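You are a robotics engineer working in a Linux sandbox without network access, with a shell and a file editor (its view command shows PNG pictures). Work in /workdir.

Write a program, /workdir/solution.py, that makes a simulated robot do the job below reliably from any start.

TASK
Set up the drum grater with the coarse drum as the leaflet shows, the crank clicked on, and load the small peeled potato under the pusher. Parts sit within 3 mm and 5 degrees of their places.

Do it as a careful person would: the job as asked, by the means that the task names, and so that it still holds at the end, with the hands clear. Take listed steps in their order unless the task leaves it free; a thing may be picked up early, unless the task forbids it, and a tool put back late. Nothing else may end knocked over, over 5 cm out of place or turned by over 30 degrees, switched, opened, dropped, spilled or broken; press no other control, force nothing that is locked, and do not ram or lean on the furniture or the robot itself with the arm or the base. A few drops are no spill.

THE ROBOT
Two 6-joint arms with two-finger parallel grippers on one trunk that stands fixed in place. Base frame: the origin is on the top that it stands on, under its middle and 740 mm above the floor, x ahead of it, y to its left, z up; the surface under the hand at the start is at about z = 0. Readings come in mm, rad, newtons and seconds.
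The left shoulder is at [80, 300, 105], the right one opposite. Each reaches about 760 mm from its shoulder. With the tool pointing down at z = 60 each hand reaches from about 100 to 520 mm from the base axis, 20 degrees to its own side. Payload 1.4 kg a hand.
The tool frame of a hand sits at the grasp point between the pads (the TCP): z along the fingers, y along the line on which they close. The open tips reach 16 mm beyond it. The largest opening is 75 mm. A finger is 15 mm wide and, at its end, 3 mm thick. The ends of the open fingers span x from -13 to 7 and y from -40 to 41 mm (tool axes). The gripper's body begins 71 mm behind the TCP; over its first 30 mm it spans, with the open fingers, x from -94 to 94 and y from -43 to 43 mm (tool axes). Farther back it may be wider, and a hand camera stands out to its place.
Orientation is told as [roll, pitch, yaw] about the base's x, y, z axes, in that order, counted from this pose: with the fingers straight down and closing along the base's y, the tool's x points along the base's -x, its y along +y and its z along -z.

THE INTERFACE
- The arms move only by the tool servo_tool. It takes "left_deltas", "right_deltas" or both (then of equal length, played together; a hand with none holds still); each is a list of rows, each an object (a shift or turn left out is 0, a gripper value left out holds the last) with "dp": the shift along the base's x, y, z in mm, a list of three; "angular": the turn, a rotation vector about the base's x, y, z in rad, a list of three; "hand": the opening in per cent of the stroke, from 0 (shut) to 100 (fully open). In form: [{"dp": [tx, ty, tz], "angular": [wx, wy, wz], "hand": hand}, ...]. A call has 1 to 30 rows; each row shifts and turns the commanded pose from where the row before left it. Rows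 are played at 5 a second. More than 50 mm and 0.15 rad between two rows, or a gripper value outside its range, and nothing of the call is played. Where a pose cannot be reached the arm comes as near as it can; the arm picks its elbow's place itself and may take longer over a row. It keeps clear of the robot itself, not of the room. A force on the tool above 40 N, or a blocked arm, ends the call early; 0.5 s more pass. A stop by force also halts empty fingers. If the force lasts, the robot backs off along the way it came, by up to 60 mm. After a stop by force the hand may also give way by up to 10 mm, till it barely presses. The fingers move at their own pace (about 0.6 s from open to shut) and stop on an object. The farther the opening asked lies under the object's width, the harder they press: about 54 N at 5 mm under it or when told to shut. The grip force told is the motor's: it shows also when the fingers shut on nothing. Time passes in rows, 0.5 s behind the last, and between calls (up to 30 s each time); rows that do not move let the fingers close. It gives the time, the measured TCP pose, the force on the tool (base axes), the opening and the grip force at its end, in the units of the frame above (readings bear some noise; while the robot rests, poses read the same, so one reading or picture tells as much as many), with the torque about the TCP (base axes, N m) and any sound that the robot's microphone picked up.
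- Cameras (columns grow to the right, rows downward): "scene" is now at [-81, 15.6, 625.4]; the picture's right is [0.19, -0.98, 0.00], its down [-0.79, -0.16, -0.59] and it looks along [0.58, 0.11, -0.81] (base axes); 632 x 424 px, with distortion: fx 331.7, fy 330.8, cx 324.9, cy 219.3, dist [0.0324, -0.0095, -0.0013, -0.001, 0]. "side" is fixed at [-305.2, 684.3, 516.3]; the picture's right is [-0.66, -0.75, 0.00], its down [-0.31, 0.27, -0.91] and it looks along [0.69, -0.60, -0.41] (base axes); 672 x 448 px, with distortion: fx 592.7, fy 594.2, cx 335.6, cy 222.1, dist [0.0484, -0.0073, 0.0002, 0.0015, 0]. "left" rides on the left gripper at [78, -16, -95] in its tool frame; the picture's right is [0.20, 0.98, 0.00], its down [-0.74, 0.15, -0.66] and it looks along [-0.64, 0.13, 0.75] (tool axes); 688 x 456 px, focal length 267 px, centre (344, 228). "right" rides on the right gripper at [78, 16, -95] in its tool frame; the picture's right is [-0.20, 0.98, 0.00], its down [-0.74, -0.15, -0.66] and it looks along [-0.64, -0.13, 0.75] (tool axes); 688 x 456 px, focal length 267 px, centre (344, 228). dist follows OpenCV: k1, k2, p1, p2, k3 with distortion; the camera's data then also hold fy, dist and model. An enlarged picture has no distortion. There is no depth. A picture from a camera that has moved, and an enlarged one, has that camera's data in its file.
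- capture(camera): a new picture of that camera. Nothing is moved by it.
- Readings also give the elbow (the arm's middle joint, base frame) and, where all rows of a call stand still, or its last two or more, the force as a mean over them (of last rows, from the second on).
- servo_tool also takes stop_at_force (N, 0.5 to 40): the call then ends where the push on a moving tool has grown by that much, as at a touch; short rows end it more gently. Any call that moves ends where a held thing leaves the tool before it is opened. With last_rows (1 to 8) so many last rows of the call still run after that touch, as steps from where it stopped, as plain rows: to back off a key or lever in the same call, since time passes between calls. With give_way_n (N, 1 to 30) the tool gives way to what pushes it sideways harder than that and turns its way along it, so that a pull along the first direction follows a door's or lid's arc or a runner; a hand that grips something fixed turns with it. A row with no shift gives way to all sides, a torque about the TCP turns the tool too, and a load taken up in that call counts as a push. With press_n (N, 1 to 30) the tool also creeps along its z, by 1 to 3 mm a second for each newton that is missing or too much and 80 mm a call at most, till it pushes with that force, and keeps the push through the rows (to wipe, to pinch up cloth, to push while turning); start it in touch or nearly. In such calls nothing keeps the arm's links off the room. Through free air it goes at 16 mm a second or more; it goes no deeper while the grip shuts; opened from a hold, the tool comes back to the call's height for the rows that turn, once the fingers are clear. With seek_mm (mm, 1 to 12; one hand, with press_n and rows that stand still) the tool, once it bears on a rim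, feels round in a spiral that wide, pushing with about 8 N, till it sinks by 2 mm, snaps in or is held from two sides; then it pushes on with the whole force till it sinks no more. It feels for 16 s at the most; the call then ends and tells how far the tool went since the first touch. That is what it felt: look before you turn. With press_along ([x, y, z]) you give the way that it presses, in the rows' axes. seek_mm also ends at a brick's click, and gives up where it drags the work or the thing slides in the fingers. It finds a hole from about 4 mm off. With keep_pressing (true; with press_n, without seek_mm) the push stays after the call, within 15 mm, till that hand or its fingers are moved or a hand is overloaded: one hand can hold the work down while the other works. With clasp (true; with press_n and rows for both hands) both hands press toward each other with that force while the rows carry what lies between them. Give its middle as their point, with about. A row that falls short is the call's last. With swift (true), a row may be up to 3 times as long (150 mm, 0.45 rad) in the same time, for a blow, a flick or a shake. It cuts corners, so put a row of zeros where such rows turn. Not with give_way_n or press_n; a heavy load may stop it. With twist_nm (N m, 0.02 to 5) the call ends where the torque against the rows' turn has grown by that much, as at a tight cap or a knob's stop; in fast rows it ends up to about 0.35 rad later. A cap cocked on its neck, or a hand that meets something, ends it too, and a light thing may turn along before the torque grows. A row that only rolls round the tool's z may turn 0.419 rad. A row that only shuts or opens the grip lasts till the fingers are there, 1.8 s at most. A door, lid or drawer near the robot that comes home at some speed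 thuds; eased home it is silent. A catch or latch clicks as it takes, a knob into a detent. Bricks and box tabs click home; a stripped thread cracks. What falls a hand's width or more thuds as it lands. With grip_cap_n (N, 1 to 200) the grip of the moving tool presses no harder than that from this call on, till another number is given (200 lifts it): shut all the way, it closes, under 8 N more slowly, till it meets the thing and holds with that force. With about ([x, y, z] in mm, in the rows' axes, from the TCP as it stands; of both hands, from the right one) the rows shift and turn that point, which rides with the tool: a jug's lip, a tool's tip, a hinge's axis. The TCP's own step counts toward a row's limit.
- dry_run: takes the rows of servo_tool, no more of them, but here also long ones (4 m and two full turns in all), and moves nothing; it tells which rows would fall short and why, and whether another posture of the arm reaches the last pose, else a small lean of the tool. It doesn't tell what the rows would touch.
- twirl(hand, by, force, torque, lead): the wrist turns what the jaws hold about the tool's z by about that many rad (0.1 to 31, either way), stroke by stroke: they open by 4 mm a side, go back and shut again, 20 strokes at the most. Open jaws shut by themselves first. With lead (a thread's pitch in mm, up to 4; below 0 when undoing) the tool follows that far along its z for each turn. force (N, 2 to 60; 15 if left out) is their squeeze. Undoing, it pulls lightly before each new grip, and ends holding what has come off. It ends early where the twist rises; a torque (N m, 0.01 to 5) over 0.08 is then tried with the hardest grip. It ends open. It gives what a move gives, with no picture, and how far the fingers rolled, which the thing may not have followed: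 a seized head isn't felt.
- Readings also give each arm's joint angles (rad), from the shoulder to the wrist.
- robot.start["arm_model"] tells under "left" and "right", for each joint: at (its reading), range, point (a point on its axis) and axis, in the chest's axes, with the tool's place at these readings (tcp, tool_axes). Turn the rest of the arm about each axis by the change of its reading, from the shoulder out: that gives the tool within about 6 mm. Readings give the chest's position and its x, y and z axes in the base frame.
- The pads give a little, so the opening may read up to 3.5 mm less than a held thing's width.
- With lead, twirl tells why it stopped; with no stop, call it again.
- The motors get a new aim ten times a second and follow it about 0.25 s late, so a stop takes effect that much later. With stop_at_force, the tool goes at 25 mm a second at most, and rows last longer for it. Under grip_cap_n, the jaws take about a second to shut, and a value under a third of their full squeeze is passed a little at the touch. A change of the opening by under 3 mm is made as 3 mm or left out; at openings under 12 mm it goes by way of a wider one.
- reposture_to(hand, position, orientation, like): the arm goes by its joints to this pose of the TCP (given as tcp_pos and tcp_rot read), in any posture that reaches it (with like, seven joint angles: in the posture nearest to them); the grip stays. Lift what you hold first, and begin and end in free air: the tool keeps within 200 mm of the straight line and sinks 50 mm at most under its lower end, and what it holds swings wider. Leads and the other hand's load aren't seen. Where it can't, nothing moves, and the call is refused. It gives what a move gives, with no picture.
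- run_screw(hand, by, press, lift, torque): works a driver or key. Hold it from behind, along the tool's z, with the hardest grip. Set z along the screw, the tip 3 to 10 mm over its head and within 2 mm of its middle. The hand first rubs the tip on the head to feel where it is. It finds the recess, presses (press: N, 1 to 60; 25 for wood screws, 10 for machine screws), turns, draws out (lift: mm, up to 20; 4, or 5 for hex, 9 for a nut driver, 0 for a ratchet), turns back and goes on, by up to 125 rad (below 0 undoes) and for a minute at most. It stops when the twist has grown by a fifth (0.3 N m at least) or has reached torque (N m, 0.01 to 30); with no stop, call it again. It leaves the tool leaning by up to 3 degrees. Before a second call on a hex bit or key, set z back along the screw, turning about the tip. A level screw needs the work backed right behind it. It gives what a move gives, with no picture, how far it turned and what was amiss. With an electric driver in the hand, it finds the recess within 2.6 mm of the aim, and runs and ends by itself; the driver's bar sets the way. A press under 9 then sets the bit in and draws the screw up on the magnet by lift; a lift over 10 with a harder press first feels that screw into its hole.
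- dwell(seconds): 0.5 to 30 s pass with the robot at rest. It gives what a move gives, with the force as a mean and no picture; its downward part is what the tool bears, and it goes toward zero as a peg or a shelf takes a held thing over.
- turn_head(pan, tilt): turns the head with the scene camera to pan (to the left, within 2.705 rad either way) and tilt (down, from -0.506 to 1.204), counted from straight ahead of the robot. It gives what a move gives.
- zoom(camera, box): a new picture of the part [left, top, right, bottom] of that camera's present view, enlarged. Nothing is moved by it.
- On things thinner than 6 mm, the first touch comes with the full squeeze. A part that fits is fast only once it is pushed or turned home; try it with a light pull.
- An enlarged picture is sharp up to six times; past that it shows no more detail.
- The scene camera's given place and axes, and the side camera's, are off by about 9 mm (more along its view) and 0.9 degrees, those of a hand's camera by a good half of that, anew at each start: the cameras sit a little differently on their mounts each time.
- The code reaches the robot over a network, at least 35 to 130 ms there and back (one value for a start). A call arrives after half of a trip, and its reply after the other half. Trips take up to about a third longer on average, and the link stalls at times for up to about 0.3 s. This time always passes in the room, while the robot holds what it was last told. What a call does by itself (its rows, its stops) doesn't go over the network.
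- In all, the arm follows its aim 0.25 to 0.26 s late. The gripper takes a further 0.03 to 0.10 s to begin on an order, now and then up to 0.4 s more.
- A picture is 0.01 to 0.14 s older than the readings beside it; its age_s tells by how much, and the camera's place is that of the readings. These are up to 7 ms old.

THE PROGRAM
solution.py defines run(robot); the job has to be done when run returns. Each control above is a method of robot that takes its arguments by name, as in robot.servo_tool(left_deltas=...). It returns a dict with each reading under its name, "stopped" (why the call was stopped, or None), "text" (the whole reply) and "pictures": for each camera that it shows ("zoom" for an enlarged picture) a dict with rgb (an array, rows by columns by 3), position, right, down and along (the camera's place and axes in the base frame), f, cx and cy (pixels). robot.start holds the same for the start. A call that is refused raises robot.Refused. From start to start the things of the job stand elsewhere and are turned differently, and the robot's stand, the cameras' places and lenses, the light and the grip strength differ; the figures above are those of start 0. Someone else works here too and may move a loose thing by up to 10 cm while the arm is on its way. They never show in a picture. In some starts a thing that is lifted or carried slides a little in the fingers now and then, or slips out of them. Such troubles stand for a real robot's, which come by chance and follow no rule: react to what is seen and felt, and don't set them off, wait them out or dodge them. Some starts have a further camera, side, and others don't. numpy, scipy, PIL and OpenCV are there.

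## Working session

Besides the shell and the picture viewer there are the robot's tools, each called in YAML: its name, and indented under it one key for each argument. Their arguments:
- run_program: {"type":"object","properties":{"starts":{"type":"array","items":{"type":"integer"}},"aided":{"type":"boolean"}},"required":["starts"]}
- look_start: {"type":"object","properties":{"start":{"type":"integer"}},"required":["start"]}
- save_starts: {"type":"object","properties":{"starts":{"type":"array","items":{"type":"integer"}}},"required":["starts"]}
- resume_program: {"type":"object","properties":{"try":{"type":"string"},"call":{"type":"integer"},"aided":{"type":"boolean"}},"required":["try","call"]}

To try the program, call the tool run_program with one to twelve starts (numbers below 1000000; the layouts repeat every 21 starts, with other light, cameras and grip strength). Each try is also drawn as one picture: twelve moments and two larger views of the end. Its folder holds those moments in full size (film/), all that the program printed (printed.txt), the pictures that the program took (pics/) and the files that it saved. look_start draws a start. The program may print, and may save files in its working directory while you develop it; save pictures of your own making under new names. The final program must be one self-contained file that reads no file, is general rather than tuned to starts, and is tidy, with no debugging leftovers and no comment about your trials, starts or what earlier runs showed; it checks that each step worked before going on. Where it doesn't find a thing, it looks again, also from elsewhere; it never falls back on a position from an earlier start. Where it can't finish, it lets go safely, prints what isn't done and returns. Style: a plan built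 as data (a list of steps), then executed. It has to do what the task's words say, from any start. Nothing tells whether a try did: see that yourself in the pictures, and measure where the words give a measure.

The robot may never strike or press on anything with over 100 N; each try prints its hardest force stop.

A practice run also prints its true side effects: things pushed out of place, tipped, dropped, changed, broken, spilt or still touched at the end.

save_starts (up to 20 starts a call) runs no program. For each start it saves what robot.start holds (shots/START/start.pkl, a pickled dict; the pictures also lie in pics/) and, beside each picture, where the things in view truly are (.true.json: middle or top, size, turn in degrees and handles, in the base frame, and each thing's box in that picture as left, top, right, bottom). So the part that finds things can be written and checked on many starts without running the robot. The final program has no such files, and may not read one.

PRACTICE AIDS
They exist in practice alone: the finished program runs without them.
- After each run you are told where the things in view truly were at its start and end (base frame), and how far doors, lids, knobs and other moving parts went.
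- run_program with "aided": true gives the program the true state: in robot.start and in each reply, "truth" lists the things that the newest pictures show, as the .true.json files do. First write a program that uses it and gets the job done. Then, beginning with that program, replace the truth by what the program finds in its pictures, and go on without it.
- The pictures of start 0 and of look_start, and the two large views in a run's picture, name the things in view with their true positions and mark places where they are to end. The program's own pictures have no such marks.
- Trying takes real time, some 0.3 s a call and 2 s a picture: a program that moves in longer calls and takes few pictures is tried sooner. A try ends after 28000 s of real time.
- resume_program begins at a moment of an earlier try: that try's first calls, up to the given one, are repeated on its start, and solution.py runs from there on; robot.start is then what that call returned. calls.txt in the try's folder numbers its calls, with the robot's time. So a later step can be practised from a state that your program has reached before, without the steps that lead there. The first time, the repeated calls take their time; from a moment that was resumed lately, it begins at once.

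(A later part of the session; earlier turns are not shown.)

```bash
cd /workdir; cat src/g_arm.py src/i_grasp.py
```

```text
# ----------------------------------------------------------------------------
# Moving the arms
# ----------------------------------------------------------------------------

LOG = []  # DEV
STROKE = 75.0
STIFFNESS = np.array([80, 80, 80, 10, 10, 10]) * 1e3      # N mm per rad
DEAD_BAND = np.array([5.5, 15.5, 15, 16, 14, 10]) * 1e-3  # rad: how far a joint stops short of its aim
SCATTER = np.array([1.9, 2.8, 3.7, 3.4, 2.9, 2.4]) * 1e-3  # rad: how much that varies from move to move
BACKLASH = np.array([2.7, 0, 0, 0, 0, 0]) * 1e-3          # rad, to either side, where gravity does not take it up
LASTING_ERROR, PASSING_ERROR = 1.1 * DEG, 0.35 * DEG      # of a joint's reading
NO_WRENCH = np.zeros(6)
BACKING = 3.0                                             # N: how much harder than the push a backer pushes


class Trouble(Exception):
    """Something went wrong that another go may mend."""


def wrench_at(hand, point, force, torque=(0, 0, 0)):
    """A force at a point and a torque, as a wrench about the tool."""
    return np.concatenate([force, np.cross(point - hand[:3, 3], force) + torque])


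class Arm:
    """One arm: where it truly is, and the aims that bring its soft, sticky joints elsewhere."""

    def __init__(self, side, reply):
        self.side, self.held = side, None
        self.hand, self.links = Frame(side + ' hand'), Frame(side + ' arm')
        self.camera = Frame(side, camera_mount(side), parent=self.hand)
        self.aim = self.read = inverse(side, read_pose(reply, side))[0]
        self.heading, self.lash, self.shy = np.zeros(6), np.zeros(6), 0.0
        self.lag = np.column_stack([np.zeros(6), DEAD_BAND])
        self.lag_spread = np.tile(np.diag([0.004, 0.002]) ** 2, (6, 1, 1))
        self.errors = np.zeros(12)
        self.spread = np.diag(np.repeat([LASTING_ERROR, PASSING_ERROR], 6) ** 2)
        self.update(reply)

    @property
    def offset(self):
        return self.errors[:6] + self.errors[6:]

    @property
    def q(self):
        return self.read + self.offset + self.lash

    def update(self, reply):
        read = inverse(self.side, read_pose(reply, self.side))[0]
        self.moved = read - self.read
        self.lash = np.clip(self.lash - self.moved, -BACKLASH, BACKLASH)
        self.lag_spread[:, 0, 0] += 0.003 ** 2 * np.linalg.norm(self.moved)
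        keep = np.concatenate([np.ones(6), np.full(6, math.exp(-np.linalg.norm(self.moved) / 0.7))])
        self.errors = keep * self.errors
        self.spread = np.outer(keep, keep) * self.spread + np.diag((1 - keep ** 2) * PASSING_ERROR ** 2)
        self.read, self.opening = read, float(np.clip(reply[self.side + '_opening'], 0, STROKE))
        self.force = np.array(reply[self.side + '_ft_force'])
        self.place()

    def place(self):
        both = np.hstack([np.eye(6), np.eye(6)])
        self.root = np.linalg.cholesky(both @ self.spread @ both.T + np.eye(6) * (0.04 * DEG) ** 2)
        self.hand.local, self.hand.shape = forward(self.side, self.q), hand_shape(self.side, round(self.opening))
        self.hand.slack = jacobian(self.side, self.q) @ self.root
        self.links.shape = Balls(link_centres(self.side, self.q), LINK_RADII)

    def learn(self, u, covariance):
        """Takes in what a picture has told about the hand's pose, in units of its slack."""
        gain = self.spread @ np.vstack([np.eye(6), np.eye(6)]) @ np.linalg.inv(self.root).T
        self.errors = self.errors + gain @ u
        self.spread = self.spread - gain @ (np.eye(6) - covariance) @ gain.T
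        self.place()

    def solve(self, T):
        q, room = inverse(self.side, T)
        if np.min(room) < 0:
            raise Trouble('the %s hand cannot reach there' % self.side)
        return q

    def load(self):
        """The wrench that bears what the hand holds."""
        if self.held is None:
            return NO_WRENCH
        return wrench_at(self.hand.T, self.held.centre, WEIGHTS[self.held.name] * Z)

    def rows(self, postures, wrench):
        """Rows that lead through the postures, aiming past the joints' friction."""
        wrench = wrench + self.load()
        last, aim, rows = self.q, forward(self.side, self.aim), []
        moving = np.ptp([last, *postures], axis=0) > 0.0012
        self.heading, self.run = np.zeros(6), np.zeros(6)
        for q in postures:
            change, last = q - last, q
            heading = moving * np.where(np.abs(change) > 2e-4, np.sign(change), self.heading)
            self.run = np.where(heading == self.heading, self.run, 0) + np.abs(change)
            self.heading, self.bend = heading, jacobian(self.side, q).T @ wrench / STIFFNESS
            past = self.lag[:, 0] + np.where(heading, (self.lag[:, 1] + BACKLASH) * heading, -self.lash)
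            self.aim = np.clip(q - self.offset + past + self.bend, Q_LOW, Q_HIGH)
            step = step_to(aim, forward(self.side, self.aim))
            count = int(max(np.linalg.norm(step[:3]) / 49, np.linalg.norm(step[3:]) / 0.147)) + 1
            rows += [{'dp': (step[:3] / count).tolist(), 'angular': (step[3:] / count).tolist()}] * count
            aim = forward(self.side, self.aim)
        return rows

    def adapt(self):
        """Learns each joint's sag and dead band from where a move through free air has left it."""
        for j, heading in enumerate(self.heading):
            h, spread = np.array([1, heading]), self.lag_spread[j]
            surprise = self.aim[j] - self.bend[j] - self.read[j] - h @ self.lag[j]
            if surprise * heading > 0 or self.run[j] > 0.002 < self.moved[j] * heading or self.run[j] > 0.02:
                gain = spread @ h / (h @ spread @ h + SCATTER[j] ** 2)
                self.lag[j] += gain * surprise
                self.lag_spread[j] = spread - np.outer(gain, h @ spread) + np.eye(2) * 0.0003 ** 2

    def lose_aim(self):
        """After a stop, the aim lies about where the arm is."""
        self.aim, self.lag[:, 0] = self.read, 0
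        self.lag_spread[:, 0, 0] += 0.01 ** 2

    def mended(self, T, point, weights):
        """A posture nearer to a pose by as few joints as will do, since each joint that moves adds scatter."""
        here = self.hand.T @ pose(point)
        J = jacobian(self.side, self.q)
        J[:3] += np.cross(J[3:].T, here[:3, 3] - self.hand.T[:3, 3]).T
        J, miss, choices = weights @ J, weights @ step_to(here, T @ pose(point)), []
        for used in itertools.product((0, 1), repeat=6):
            change = np.linalg.lstsq(J * used, miss, rcond=None)[0]
            scatter = 0.5 * ((J * used * SCATTER) ** 2).sum()
            choices.append((((J @ change - miss) ** 2).sum() + scatter + 300 * change @ change, used, change))
        return self.q + min(choices, key=lambda choice: choice[:2])[2]

    def along_joints(self, goal, pace=1.0):
        """Postures on the straight way in joint space, slow at both ends."""
        poses = forward(self.side, np.linspace(self.q, goal, 9))
        mm, rad = 8 * np.max([gap(A, B) for A, B in zip(poses, poses[1:])], 0)
        count = int(1.5 * max(mm / 40, rad / 0.12) / pace) + 2
        t = np.arange(1, count + 1) / count
        return self.q + (3 * t ** 2 - 2 * t ** 3)[:, None] * (goal - self.q)

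    def along_line(self, T, stride=8.0):
        """Postures on the straight way to a pose of the hand."""
        step = step_to(self.hand.T, T)
        count = int(max(np.linalg.norm(step[:3]) / stride, np.linalg.norm(step[3:]) * 180 / stride)) + 1
        return self.solve(np.array([nudged(self.hand.T, step * k / count) for k in range(1, count + 1)]))


class Body:
    """Both arms, and the calls that move them."""

    def __init__(self, robot):
        self.robot, self.heard = robot, ''
        self.arms = {side: Arm(side, robot.start) for side in SIDE}

    def note(self, reply):
        for arm in self.arms.values():
            arm.update(reply)
        self.heard += ''.join(line for line in reply['text'].splitlines() if 'sound' in line or 'heard' in line)
        return reply

    def play(self, paths, wrenches=None):
        """Plays postures for one arm or both; with wrenches the arms are taken to be in touch."""
        rows = {arm: arm.rows(path, (wrenches or {}).get(arm, NO_WRENCH)) for arm, path in paths.items()}
        count = max(map(len, rows.values()))
        for first in range(0, count, 30):
            reply = self.note(self.robot.servo_tool(**{
                arm.side + '_deltas': (own + [{}] * (count - len(own)))[first:first + 30]
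                for arm, own in rows.items()}))
            cut = re.search(r'.*(stopped|out of reach|short by).*', reply['text'])
            if cut or reply['stopped']:
                for arm in rows:
                    arm.lose_aim()
                    arm.shy += 12 * ("robot's body" in reply['text'])
                raise Trouble('a move ended early: %s' % (reply['stopped'] or cut.group(0)))
        for arm in paths if wrenches is None else ():
            arm.adapt()

    def line(self, arm, T, stride=8.0):
        self.play({arm: arm.along_line(T, stride)})

    def settle(self, arm, T, point=(0, 0, 0), way=(0, 0, 0)):
        """Goes to a pose, and mends it till a point of the hand's frame lies right, above all across a way."""
        weights = np.diag([1, 1, 1, 45, 45, 45.0])
        weights[:3, :3] -= 0.65 * np.outer(way, way)
        if gap(arm.hand.T, T)[0] > 5:
            self.line(arm, T, 5)
        for _ in range(6):
            q = arm.mended(T, point, weights)
            LOG.append('(%.1f)' % np.linalg.norm(weights @ step_to(arm.hand.T @ pose(point), T @ pose(point))))  # DEV
            if np.abs(q - arm.q).max() < 0.0012:
                break
            self.play({arm: [q]})

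    def advance(self, arm, goal, way, lead, limit, blend, backer=None):
        """Feels its way along a line toward a pose, pushing harder while it sticks; gives how far short it ends.

        lead is the point of the hand's frame that pushes, limit(distance) the hardest push at a
        distance from the goal, and blend(distance) how much of its drift off the line is mended.
        A backer is an arm that bears on the work from the other side and pushes back.
        """
        force, stuck, stand = 0.0, 0, backer and backer.q
        while stuck < 2:
            tip = apply(arm.hand.T, lead)
            left = way @ (apply(goal, lead) - tip)
            if left < 0.4:
                break
            stride = min(left + 0.5, 3.5 if force or left < 10 else 6)
            drift = step_to(arm.hand.T @ pose(lead), shifted(goal, -left * way) @ pose(lead))
            T = shifted(nudged(arm.hand.T @ pose(lead), blend(left) * drift), stride * way) @ pose(-lead)
            paths, wrenches = {arm: arm.along_line(T, 3)}, {arm: wrench_at(T, apply(T, lead), force * way)}
            if backer:
                paths[backer] = [stand]
                wrenches[backer] = wrench_at(backer.hand.T, apply(T, lead), -(force + BACKING) * way)
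            self.play(paths, wrenches)
            moved = way @ (apply(arm.hand.T, lead) - tip)
            LOG.append('%.1f/%.0f/%.0f' % (left, force, -arm.force @ way))  # DEV
            stuck = stuck + 1 if moved < 0.25 * stride and force >= limit(left) else 0
            if moved < 0.4 * stride:
                force += max(1.0, 0.35 * force)
            elif moved > 1.1 * stride:
                force = max(0.0, 0.6 * force - 0.5)
            force = min(force, limit(left))
        return way @ (apply(goal, lead) - apply(arm.hand.T, lead))

    def drag(self, arm, poses, wrench, free, most):
        """Leads a thing that drags through poses, pulling along the free axes as much as it lags."""
        wrench = wrench.copy()
        for T in poses:
            self.play({arm: arm.along_line(T, 6)}, {arm: wrench})
            J = jacobian(arm.side, arm.q)
            give = (J / STIFFNESS @ J.T)[np.ix_(free, free)]
            lag = step_to(arm.hand.T, T)[free]
            wrench[free] = np.clip(wrench[free] + 0.5 * np.linalg.solve(give, lag), -most, most)
            LOG.append(str(np.round(lag * [1, 1, 57][:len(lag)])) + str(np.round(wrench[free])))  # DEV

    def relax(self, arm, wrench=NO_WRENCH):
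        """Takes the tension out of an arm that is in touch."""
        self.play({arm: [arm.q, arm.q]}, {arm: wrench})

    def fingers(self, arms, opening, force=200):
        rows = [{'hand': float(np.clip(100 * opening / STROKE, 0, 100))}, {}, {}]
        self.note(self.robot.servo_tool(**{arm.side + '_deltas': rows for arm in arms}, grip_cap_n=force))
# ----------------------------------------------------------------------------
# Choosing how to hold a part
# ----------------------------------------------------------------------------

# Where a part ends on another and the way it goes there; how far from home it is clear of the other,
# first touches it, and is let go; its point that touches first; and the hardest push while it is held (N).
Seat = collections.namedtuple('Seat', 'on local way clear touch short lead push')
SEATS = {
    'bowl': Seat('base', pose(at(-36, 0, 13.8)), -Z, 8, 4, 0, at(), 3),
    'housing': Seat('base', pose(at(45, 0, 80)), -Z, 24, 24, 0, at(), 14),
    'pin': Seat('housing', pose(at(0, -41.4, 12.1), rot(math.pi / 2 * Z)), Y, 57, 57, 18, at(74), 6),
    'drum': Seat('housing', pose(at(-50.3, 0, 62)), X, 99, 76, 12, at(84), 6),
    'crank': Seat('housing', pose(at(41, 0, 62)), -X, 16, 16, 0, at(), 4),
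    'potato': Seat('housing', pose(at(0, 0, 109)), -Z, 68, 62, 58, at(), 2),
    'pusher': Seat('housing', pose(at(0, 0, 129.5)), -Z, 27, 27, 0, at(), 3),
}


def spins(axis, step, span=360):
    return np.array([turn(a * DEG * axis) for a in range(0, span, step)])


def round_pinches(point, axis, width, depths, step=30):
    return [(point, T[:3, :3] @ np.roll(axis, 1), width, depths) for T in spins(axis, step, 180)]


# Turns that leave a part as it is.
TURNS = {'bowl': spins(Z, 15), 'pin': spins(X, 10), 'drum': spins(X, 10), 'pusher': spins(Z, 180),
         'potato': np.concatenate([spins(X, 15), turn(math.pi * Z) @ spins(X, 15)])}
# Where a part can be pinched: the point, the line of closing, the width, and how far toward the tips it lies.
PINCHES = {
    'base': [(at(45, 0, 66), X, 49.4, (-4,)), (at(45, 0, 66), Y, 47.4, (-4,))],
    'bowl': [(at(48, 0, 36), unit((1, 0, -0.14)), 2, (0,))],
    'housing': [(at(z=z), across, width, (-4, 3)) for z in (110, 125, 140) for across, width in ((X, 58), (Y, 54))]
    + [(at(x, 0, 62), Y, 63.4, (0,)) for x in (-22, 0, 22)],
    'pin': [(at(9), Y, 18, (4, 7)), (at(6), Y, 18, (9,)), (at(52), Y, 7.1, (8,))],
    'drum': [(at(4), Y, 59, (1, 5)), (at(45), Y, 52.6, (3,))],
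    'crank': round_pinches(at(44, 0, -52), X, 21.8, (5, 8), 15),
    'potato': [(at(), Y, 42, (6,)), (at(), X, 46, (6,))],
    'pusher': round_pinches(at(z=69), Z, 29.6, (0, 4), 15)
    + [(at(z=26), X, 49.2, (2,)), (at(z=26), Y, 45.4, (2,))],
}
# The directions that may point up when a part is set down.
STEADY = {'bowl': [Z], 'housing': [Z, X], 'pin': [at(-0.1, 0, 1)], 'drum': [X], 'crank': [Y, -Y], 'potato': [Z],
          'pusher': [Z]}
SPARE = {'bowl': 26, 'base': 26, 'pin': 16, 'crank': 14}    # how much wider than the part the fingers open
# Where the fingertips push a part home, and their opening.
PUSHES = {'pin': (at(), 0), 'drum': (at(), 49), 'crank': (at(24), 0), 'housing': (at(z=156), 47), 'pusher': (at(z=74), 0)}
LIFT, STAND_OFF, REGRASP = 45.0, 18.0, 9.0
# A hand's pose in a part's frame, with how far behind it the hand is well clear of the part.
Grip = collections.namedtuple('Grip', 'local point width opening back cost')


def hand_gap(side, opening, G, shape):
    """How clear a hand at G stays of a shape."""
    points = np.concatenate(hand_skin(side, opening))
    return min(shape.height_over(apply(G, points), 12).min(),
               hand_shape(side, opening).height_over(apply(inv(G), shape.skin(6)), 12).min())


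@functools.lru_cache(maxsize=None)
def grips(name, side):
    """The ways in which a hand can close on a part, as poses in the part's frame."""
    shape, found = SHAPES[name], []
    for point, across, width, depths in PINCHES[name]:
        opening, first = int(min(STROKE, width + SPARE.get(name, 20))), unit(np.cross(across, (0.6, 0.8, 0) if across[2] ** 2 > 0.5 else Z))
        for T, sign, depth in itertools.product(spins(across, 10), (1, -1), depths):
            G = frame(point, T[:3, :3] @ first, sign * across) @ pose(at(1.5 - 0.3 * depth, 0, -depth))
            if hand_gap(side, int(width + 3), G, shape) > -0.6 and all(
                    hand_gap(side, opening, G @ pose(-back * Z), shape) > 4 for back in (-3, 20, 40)):
                x, y, z = apply(inv(G), shape.skin(6)).T
                nearest = (z + np.maximum(0, -x - 4))[(x < 20) & (np.abs(y) < opening / 2 + 20)].min()
                found.append(Grip(G, point, width, opening, max(48, 34 - nearest), 0.1 * max(depth, 0)))
    return found


@functools.lru_cache(maxsize=None)
def pushes(name, side):
    """The ways in which the fingertips can bear on a part to push it home."""
    (point, opening), seat = PUSHES[name], SEATS[name]
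    way, found = seat.way @ seat.local[:3, :3], []
    straight = frame(at(), way, Y)
    rolls = spins(Z, {'crank': 15, 'housing': 90, 'pusher': 15}.get(name, 360))
    corners = Shape(*finger_solids(opening)).corners
    for roll, ahead, aside in itertools.product(rolls, range(-30, 61, 10), range(-45, 46, 15) if opening == 0 else [0]):
        G = straight @ roll @ turn(-ahead * DEG * Y) @ turn(aside * DEG * X)
        placed = apply(G, corners)
        leading = placed[placed @ way > (placed @ way).max() - 0.5]
        G = shifted(G, point - (leading.min(0) + leading.max(0)) / 2)
        if all(hand_gap(side, opening, shifted(G, -back * way), SHAPES[name]) > 0.6 * back for back in (2, 8)):
            found.append(Grip(G, point, opening, opening, 40, 5 * (1 - G[:3, 2] @ way)))
    return found


def prospects(arm, name, ways, poses, travel, obstacles, strict=1.0):
    """The cost of each way to hold a part at each of its poses, where it also has to travel straight."""
    H = poses[:, None] @ np.array([way.local for way in ways])
    stops = np.array([H, H @ np.array([pose(-way.back * Z) for way in ways]), shifted(H, travel)])
    q, room = inverse(arm.side, stops)
    room = room.min(0)
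    lever = poses[:, None, :3, :3] @ np.array([SHAPES[name].centre - way.point for way in ways])[..., None]
    twist = WEIGHTS[name] * np.abs((np.cross(lever[..., 0], Z) * H[..., :3, 1]).sum(-1))
    cost = np.where(room > 0.07 * strict, 0.15 / np.maximum(room, 0.01) + twist / 40, np.inf)
    cost += np.array([way.cost for way in ways])
    others = [o for o in obstacles if o.name != arm.side + ' plate']
    for opening, width in {(way.opening, way.width) for way in ways}:
        alike = np.array([(way.opening, way.width) == (opening, width) for way in ways])
        fingers, rest = hand_skin(arm.side, int(opening))
        fingers, shut = fingers - 1.5 * Z, finger_skin(int(width)) - 1.5 * Z
        for k, points, least in ((0, rest, 6), (0, fingers, 2), (0, shut, 2), (0, None, 8), (1, rest, 6),
                                 (1, fingers, 3), (1, None, 8), (2, rest, 6), (2, None, 8)):
            open_ = np.isfinite(cost) & alike
            if not open_.any():
                break
            if points is None:
                links = link_centres(arm.side, q[k][open_])
                own = own_clearance(apply(stops[k][open_], np.vstack([fingers[::4], rest])), links) - arm.shy
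                clear = np.minimum(clearance(links[:, 1:], others, LINK_RADII[1:]), own - 8)
            else:
                clear = clearance(apply(stops[k][open_], points), obstacles)
            cost[open_] += np.where(clear > least * strict, 0.8 * least / np.maximum(clear, 0.1), np.inf)
    return cost


def variants(name, T):
    return T @ TURNS.get(name, np.eye(4)[None])


def goals(name, parent_pose):
    """The poses at which a part may be let go on its seat, their costs, and the way back from them."""
    seat = SEATS[name]
    way = parent_pose[:3, :3] @ seat.way
    T = shifted(parent_pose @ seat.local, -seat.short * way)
    back = -(seat.clear - seat.short + STAND_OFF) * way
    if name == 'crank':
        angles = np.arange(-110, 111, 10) * DEG
        return np.array([T @ turn(a * X) for a in angles]), np.abs(angles), back
    if name == 'potato':
        angles = np.arange(-90, 90, 30) * DEG
        return (np.concatenate([variants(name, T @ turn(a * Z)) for a in angles]),
                np.repeat(np.abs(angles), len(TURNS[name])), back)
    return variants(name, T), np.zeros(len(variants(name, T))), back


def rest_poses(name, spots):
    """The poses in which a part can be set down at these spots, each with some of its variants."""
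    return np.array([variants(name, resting(SHAPES[name], up, spot, yaw * DEG))[::3] for spot in spots
                     for up in STEADY[name] for yaw in range(0, 360, 20 if name != 'bowl' else 360)])


def choose(thing, parent_pose, obstacles, spots):
    """The arm and grip for the first leg of a part's way to its seat, and where that leg ends if not there.

    obstacles holds what each arm has to keep clear of. Where no grip suits both ends, the part is
    set down on the way, twice at the most.
    """
    name, arms = thing.name, list(obstacles)
    ways = {arm: grips(name, arm.side) for arm in arms}
    starts, (ends, extra, back) = variants(name, thing.T), goals(name, parent_pose)
    first = {a: prospects(a, name, ways[a], starts, LIFT * Z, obstacles[a]) for a in arms}
    last = {a: (prospects(a, name, ways[a], ends, back, obstacles[a]) + extra[:, None]).min(0) for a in arms}
    onward, via = dict(last), {}
    if min((first[a] + last[a]).min() for a in arms) > 2 * REGRASP:
        rests = rest_poses(name, spots())
        between = {a: prospects(a, name, ways[a], rests.reshape(-1, 4, 4), LIFT * Z, obstacles[a])
                   .reshape(*rests.shape[:2], -1) for a in arms if len(rests)}
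        for _ in range(2 if between else 0):
            after = np.min([(between[a] + onward[a]).min((1, 2)) for a in arms], 0) + REGRASP
            via = {a: (between[a] + after[:, None, None]).reshape(-1, len(ways[a])) for a in arms}
            onward = {a: np.minimum(last[a], via[a].min(0)) for a in arms}
    arm = min(arms, key=lambda a: (first[a] + onward[a]).min())
    total = first[arm] + onward[arm]
    if not np.isfinite(total.min()):
        raise Trouble('no hand can bring the %s to its place' % name)
    start, k = np.unravel_index(total.argmin(), total.shape)
    rest = None if last[arm][k] <= onward[arm][k] else rests.reshape(-1, 4, 4)[via[arm][:, k].argmin()]
    LOG.append(np.round((first[arm].min(), first[arm][start, k], onward[arm][k]), 1))  # DEV
    return arm, ways[arm][k], starts[start], rest
```

```bash
cd /workdir; cat src/h_sight.py
```

```text
# ----------------------------------------------------------------------------
# Finding things and keeping track of them
# ----------------------------------------------------------------------------

HEAD_AIM = {'pan': -0.1, 'tilt': 0.95}
CELL = 100.0
CELLS = [at(x, y) for x in np.arange(50, 651, CELL) for y in np.arange(-600, 601, CELL)]
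FLAT = ('board', 'leaflet', 'base')
PARTS = ('fine drum', 'housing', 'bowl', 'drum', 'pusher', 'potato', 'crank', 'pin')
LOOK_ALIKE = {'housing': turn(math.pi * Z), 'pusher': turn(math.pi / 2 * Z)}
# A thing's telling colour, the least of it that shows (square mm), and the least support for a find.
SIGNS = {'board': ('wood', 9000, 0.3), 'leaflet': ('black', 300, 0.3), 'base': ('green', 6000, 0.4),
         'drum': ('red', 300, 0.4), 'fine drum': ('yellow', 300, 0.4), 'pusher': ('green', 1200, 0.4),
         'potato': ('potato', 300, 0.4), 'crank': ('green', 250, 0.4), 'pin': ('red', 80, 0.4),
         'housing': ('cream', 3000, 0.35), 'bowl': ('steel', 3000, 0.4)}


def root_of(covariance):
    values, vectors = np.linalg.eigh(covariance)
    return vectors * np.sqrt(np.where(values > 1e-10, values, 0))


def widened(S, more):
    return root_of(S @ S.T + more @ more.T)


def loosen(thing, more, about=None):
    """Adds to a thing's slack, with turns about a point of its parent's frame; turns that don't show are left out."""
    more = more.copy()
    if about is not None:
        more[:3] += np.cross(more[3:].T, thing.local[:3, 3] - about).T
    thing.slack = widened(thing.slack, more)
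    if thing.name in ROUND:
        axis = thing.local[:3, :3] @ ROUND[thing.name]
        thing.slack[3:] -= (np.eye(3) if thing.name == 'potato' else np.outer(axis, axis)) @ thing.slack[3:]


def stitch(whole, tiles, size):
    """One picture, size times as large, from enlarged tiles of different brightness."""
    wanted = cv2.resize(whole.rgb, None, fx=size, fy=size).astype(np.float32)
    total, weight = np.zeros_like(wanted), np.full(wanted.shape[:2], 1e-6, np.float32)
    middle = size * (whole.middle + 0.5)
    for tile in tiles:
        k, rgb = size * whole.f / tile['f'], np.asarray(tile['rgb'], np.float32)
        M = np.column_stack([k * np.eye(2), middle - 0.5 - k * (np.array([tile['cx'], tile['cy']]) - 0.5)])
        fade = np.minimum(cv2.distanceTransform(np.pad(np.ones(rgb.shape[:2], np.uint8), 1), cv2.DIST_C, 3), 40)
        fade = cv2.warpAffine(fade[1:-1, 1:-1] - 1, M, weight.shape[::-1])
        rgb = cv2.warpAffine(rgb, M, weight.shape[::-1])
        a, b = wanted[fade > 0][::37, 1], rgb[fade > 0][::37, 1]
        plain = (np.maximum(a, b) < 240) & (np.minimum(a, b) > 30)
        total += rgb * fade[..., None] * (np.median(a[plain] / b[plain]) if plain.any() else 1)
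        weight += fade
    return {'rgb': total / weight[..., None], 'f': size * whole.f, 'cx': middle[0], 'cy': middle[1]}


class Sight:
    """What is known of where things are, and the looks that keep it true."""

    def __init__(self, body):
        self.body, self.robot, self.arms = body, body.robot, list(body.arms.values())
        self.things, self.head, self.whole, self.view, self.cradles = [], Frame('scene'), {}, None, {}
        self.plates = [Frame(side + ' plate', pose(column(side) * [1, 1, 0]), SHAPES['plate']) for side in SIDE]
        for arm in self.arms:
            self.whole[arm.camera] = View(arm.camera, self.robot.capture(camera=arm.side)['pictures'][arm.side])
            arm.camera.slack = slack((5.5, 3, 5.5), 0.35)

    def __getitem__(self, name):
        for thing in self.things:
            if thing.name == name:
                return thing
        raise Trouble('the %s is not to be seen' % name)

    def scenery(self):
        return [*self.things, *self.plates, *(f for arm in self.arms for f in (arm.hand, arm.links))]

    def level(self, spot):
        """The height of the table or board under a spot."""
        boards = [b for b in self.things if b.name == 'board']
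        return 10.0 * any(b.shape.height_over(apply(inv(b.T), [at(*spot[:2], 5)]))[0] < 0 for b in boards)

    def note_cradle(self, thing):
        """A part that lies as it was laid out has its cradle under it."""
        rise = thing.T[2, 0]
        if thing.name in CRADLES and self.level(thing.centre) and (0.2 < rise < 0.5 or thing.name == 'drum' and rise < 0.1):
            self.cradles[thing.name] = Frame('cradle', pose(thing.T[:3, 3] * (1, 1, 0), rot(yaw_of(thing.T) * Z)),
                                             CRADLES[thing.name])

    def panorama(self):
        """The whole table, sharp, from the head."""
        if self.head not in self.whole:
            self.body.note(self.robot.turn_head(**HEAD_AIM))
        picture = self.robot.capture(camera='scene')['pictures']['scene']
        if self.head not in self.whole:
            self.head.local, self.head.slack = camera_pose(picture), slack(9, 0.9)
        whole = self.whole[self.head] = View(self.head, picture)
        tile = whole.size // 3 + (10, 7)
        corners = [(whole.size - tile) * (i, j) // 2 for j in range(3) for i in range(3)]
        tiles = [self.robot.zoom(camera='scene', box=[*c.tolist(), *(c + tile).tolist()]) for c in corners]
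        return View(self.head, stitch(whole, [t['pictures']['zoom'] for t in tiles], 3), whole.white)

    def guesses(self, thing, view, ups, cells):
        """The poses in which a thing's lines best match the view, the best first."""
        colour, area, _ = SIGNS[thing.name]
        shape, found = thing.shape, []
        unclaimed = cv2.integral(view.colours[COLOURS.index(colour)] * self.unclaimed(view, colour))
        for cell in cells:
            spot = cell if thing.name in FLAT else cell + self.level(cell) * Z
            middle = spot + shape.half.min() * Z
            scale = view.f / np.linalg.norm(middle - view.camera.T[:3, 3])
            pixel, reach = view.project(middle), (shape.radius + 0.4 * CELL) * scale
            (x0, y0), (x1, y1) = np.clip([pixel - reach, pixel + reach], 0, view.size).astype(int)
            if unclaimed[y1, x1] - unclaimed[y0, x1] - unclaimed[y1, x0] + unclaimed[y0, x0] < area * scale ** 2:
                continue
            shrink = int(np.clip(shape.radius * scale / 16, 2, 6))
            maps = view.search_maps(shrink)
            reach = np.ceil(np.abs(view.project(middle + 0.55 * CELL * np.array([X + Y, X - Y])) - pixel).max(0) / shrink)
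            reach = reach.astype(int)
            for up in ups:
                for yaw in self.headings(thing, up):
                    thing.local = resting(shape, up, spot, yaw)
                    trace = Trace(view, thing, (), 110)
                    if len(trace) > 20:
                        index, layers, offsets, weights = template(trace, shrink)
                        score = match_template(maps, layers, (trace.pixels[index] + offsets + 0.5) / shrink - 0.5,
                                               weights, -reach, 2 * reach + 1)
                        best = np.unravel_index(score.argmax(), score.shape)
                        there = pixel + shrink * (best[::-1] - reach)
                        rise = 0 if thing.name in FLAT else self.level(view.on_level(there, middle[2])) - spot[2]
                        place = view.on_level(there, middle[2] + rise)
                        found.append((score[best], shifted(thing.local, place - middle)))
        return [T for _, T in sorted(found, key=lambda item: -item[0])]

    @staticmethod
    def headings(thing, up):
        if thing.name == 'leaflet':
            return np.arange(-12, 13, 4) * DEG
        if thing.name == 'board':
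            return np.arange(0, 180, 6) * DEG
        if abs(up @ ROUND.get(thing.name, at())) > 0.9:
            return [0.0]
        return np.arange(0, 360, {'base': 8, 'potato': 90}.get(thing.name, 12)) * DEG

    def unclaimed(self, view, colour):
        """Where in the view a colour is not that of a thing already found."""
        free = np.ones(view.size[::-1], np.float32)
        for thing in self.things:
            for solid in thing.shape.solids:
                if COLOURS[solid.colour] == colour != 'cream' or thing.name == 'leaflet' and colour != 'cream':
                    outline = cv2.convexHull(view.project(apply(thing.T, solid.corners)).astype(np.int32))
                    cv2.fillConvexPoly(free, outline, 0)
        return free

    def overlap(self, thing):
        """How deep a thing lies in the others."""
        points = apply(thing.T, np.vstack([thing.shape.skin(20), *(s.centre for s in thing.shape.solids)]))
        others = [o for o in self.scenery() + [TRUNK] if o is not thing and o.name != 'board']
        if thing.name in FLAT:
            return max([2 * thing.shape.half[1] - 30 - np.linalg.norm(o.centre - thing.centre)
                        for o in self.things if o.name == thing.name], default=0)
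        return -min(o.shape.height_over(apply(inv(o.T), points)).min() for o in others)

    def search(self, name, view):
        """Looks all over the view for a thing, and adds it to those known."""
        thing, needed = Frame(name, shape=SHAPES[name]), SIGNS[name][2]
        cells = [c for c in CELLS if name == 'leaflet' or c[0] < 600]
        best = needed, None
        for ups in RESTS[name]:
            tried = []
            for T in self.guesses(thing, view, ups, cells):
                thing.local = T
                if any(gap(T, U)[0] < 15 and gap(T, U)[1] < 0.35 for U in tried) or self.overlap(thing) > 14:
                    continue
                tried.append(T)
                play = level_slack(10, 5) if name in FLAT else slack((6, 6, 2), (6, 6, 7))
                fit = Fit({thing: play, self.head: self.head.slack * (name in FLAT)}, self.scenery())
                if fit.lock(view, thing, best[0]) and self.overlap(thing) < 8:
                    trace = Trace(view, thing, self.scenery())
                    score = fit.support[view, thing] * min(1, 0.2 + len(trace) / trace.unhidden)
                    best = max(best, (score, thing.local), key=lambda find: find[0])
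                fit.set(0 * fit.u)
                if len(tried) == 8:
                    break
            if best[0] > needed + 0.2:
                break
        if best[1] is not None:
            thing.local, thing.slack = best[1], level_slack(12, 2) if name in FLAT else slack(4, 3)
            self.things.append(thing)
        return best[1] is not None

    def keep(self, fit):
        """Stores what a fit has told of each frame."""
        covariance = np.linalg.inv(fit.information)
        for f, (_, S, part) in fit.free.items():
            f.slack = root_of(S @ covariance[part, part] @ S.T)
        for arm in self.arms:
            if arm.hand in fit.free:
                part = fit.free[arm.hand][2]
                arm.learn(fit.u[part], covariance[part, part])

    def calibrate(self, view):
        """Finds where the head's camera truly sits, from the arms' plates and the flat things."""
        flat = [t for t in self.things if t.name in FLAT]
        fit = Fit({self.head: self.head.slack, **{t: t.slack for t in flat},
                   **{p: level_slack(0.5, 0.2) for p in self.plates}}, self.scenery())
        for thing in flat + self.plates:
            fit.lock(view, thing, 0.25)
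        fit.finish()
        self.keep(fit)

    def survey(self):
        """Finds again, in a new panorama, all that has been lost or moved; gives the parts not found."""
        view = self.view = self.panorama()
        for thing in [t for t in self.things if t.parent is None or t.parent.shape in SHAPES.values()]:
            if thing.name not in FLAT[:2] and not self.confirm(thing, view):
                self.forget(thing)
        for name in FLAT + PARTS:
            if name == PARTS[0] and np.abs(self.head.slack).max() > 5:
                self.calibrate(view)
            known = sum(t.name == name for t in self.things)
            for _ in range(known, 1 + (name in FLAT[:2])):
                if not self.is_seated(name, view) and not self.search(name, view):
                    break
        return [name for name in ('base',) + PARTS if all(t.name != name for t in self.things)]

    def confirm(self, thing, view):
        """Whether a thing is about where it is taken to be, or too much hidden to tell."""
        trace = Trace(view, thing, self.scenery())
        if len(trace) < 0.4 * trace.unhidden or thing.name == 'potato' and thing.parent:
            return True
        more = level_slack(3, 2) if thing.name in FLAT else slack((3, 3, 1.5), 3)
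        fit = Fit({thing: widened(thing.slack, more)}, self.scenery())
        if fit.lock(view, thing, SIGNS[thing.name][2]):
            self.keep(fit)
        return bool(fit.pairs)

    def is_seated(self, name, view):
        """Whether a lost part is on or near its seat; if so, it is known again."""
        parents = [t for t in self.things if name in SEATS and t.name == SEATS[name].on and (t.parent or t.name == 'base')]
        if not parents or name == 'potato':
            return False
        seat = SEATS[name]
        thing = Frame(name, shifted(seat.local, -0.5 * seat.short * seat.way), SHAPES[name], parents[0])
        loosen(thing, slack(1 + (3 + 0.5 * seat.short) * np.abs(seat.way), (40, 2, 2) if name == 'crank' else 2))
        fit = Fit({thing: thing.slack}, self.scenery())
        if fit.lock(view, thing, SIGNS[name][2] + 0.05):
            self.keep(fit)
            self.things.append(thing)
        return bool(fit.pairs)

    def forget(self, thing):
        self.things.remove(thing)
        for child in self.things:
            if child.parent is thing:
                child.attach(None)

    def is_bare(self, spot, radius):
        """Whether the last panorama shows nothing but table or board round a spot."""
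        pixels = self.view.project(np.vstack([circle(spot, r, Z, 90) for r in np.arange(4, radius, 2.0)]))
        slope = np.hypot(*(sample(s, pixels) for s in self.view.slopes)).max(-1)
        return self.view.inside(pixels).all() and (slope > 6).mean() < 0.004

    def close_up(self, camera, things):
        """An enlarged picture of as much of the things as a camera sees, or None."""
        whole, margin = self.whole[camera], 9 if camera is self.head else 28
        pixels = np.vstack([Trace(whole, thing, self.scenery(), 120).pixels for thing in things])
        if len(pixels) < 16:
            return None
        low, high = pixels.min(0) - margin, pixels.max(0) + margin
        size = np.clip(((high - low) / whole.size).max(), 1 / 6, 1) * whole.size
        corner = np.clip((low + high - size) / 2, 0, whole.size - size)
        box = np.concatenate([corner, corner + size]).astype(int).tolist()
        return View(camera, self.robot.zoom(camera=camera.name, box=box)['pictures']['zoom'], whole.white)

    def look(self, things, cameras, around=(), wide=False):
        """Takes pictures of things and mends all poses by them; things around them help where they show."""
        views = [self.close_up(c, [*things, *around] if wide and c is not self.head else things) for c in cameras]
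        views = [view for view in views if view]
        frames = dict.fromkeys(f for thing in [*things, *around, *cameras] for f in thing.lineage())
        for f in frames:
            if f.shape in SHAPES.values():
                loosen(f, level_slack(0.7, 0.4) if f.name in FLAT else slack(0.5, 0.5))
        fit = match(frames, self.scenery(), views, things, around)
        self.keep(fit)
        return fit

    def calibrate_hands(self):
        """Finds where the hands' cameras truly sit, from the fingers at a few openings."""
        fits = {arm: Fit({arm.camera: arm.camera.slack}, []) for arm in self.arms}
        for opening in (STROKE, 40, 12):
            self.body.fingers(self.arms, opening)
            for arm, fit in fits.items():
                fingers = Frame('fingers', shape=Shape(*finger_solids(round(arm.opening, 1))), parent=arm.hand)
                fit.lock(self.close_up(arm.camera, [fingers]), fingers)
        for fit in fits.values():
            fit.finish()
            self.keep(fit)

    def turns_out_otherwise(self, thing, fit):
        """Whether the pictures of a look fit a thing better the other way round; if so, it is turned."""
        views = [view for view, seen in fit.pairs if seen is thing]
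        if thing.name not in LOOK_ALIKE or not views:
            return False
        start, results = thing.local, []
        for change in (np.eye(4), LOOK_ALIKE[thing.name]):
            thing.local = start @ change
            trial = Fit({thing: slack(2, 1.5)}, self.scenery())
            _, support = trial.polish([(view, thing) for view in views], trial.u, trial.information, (3, 1.6, 1))
            results.append((np.mean(list(support.values())), thing.local))
        better = results[1][0] > results[0][0] + 0.025
        thing.local = results[1][1] if better else start
        return better
```

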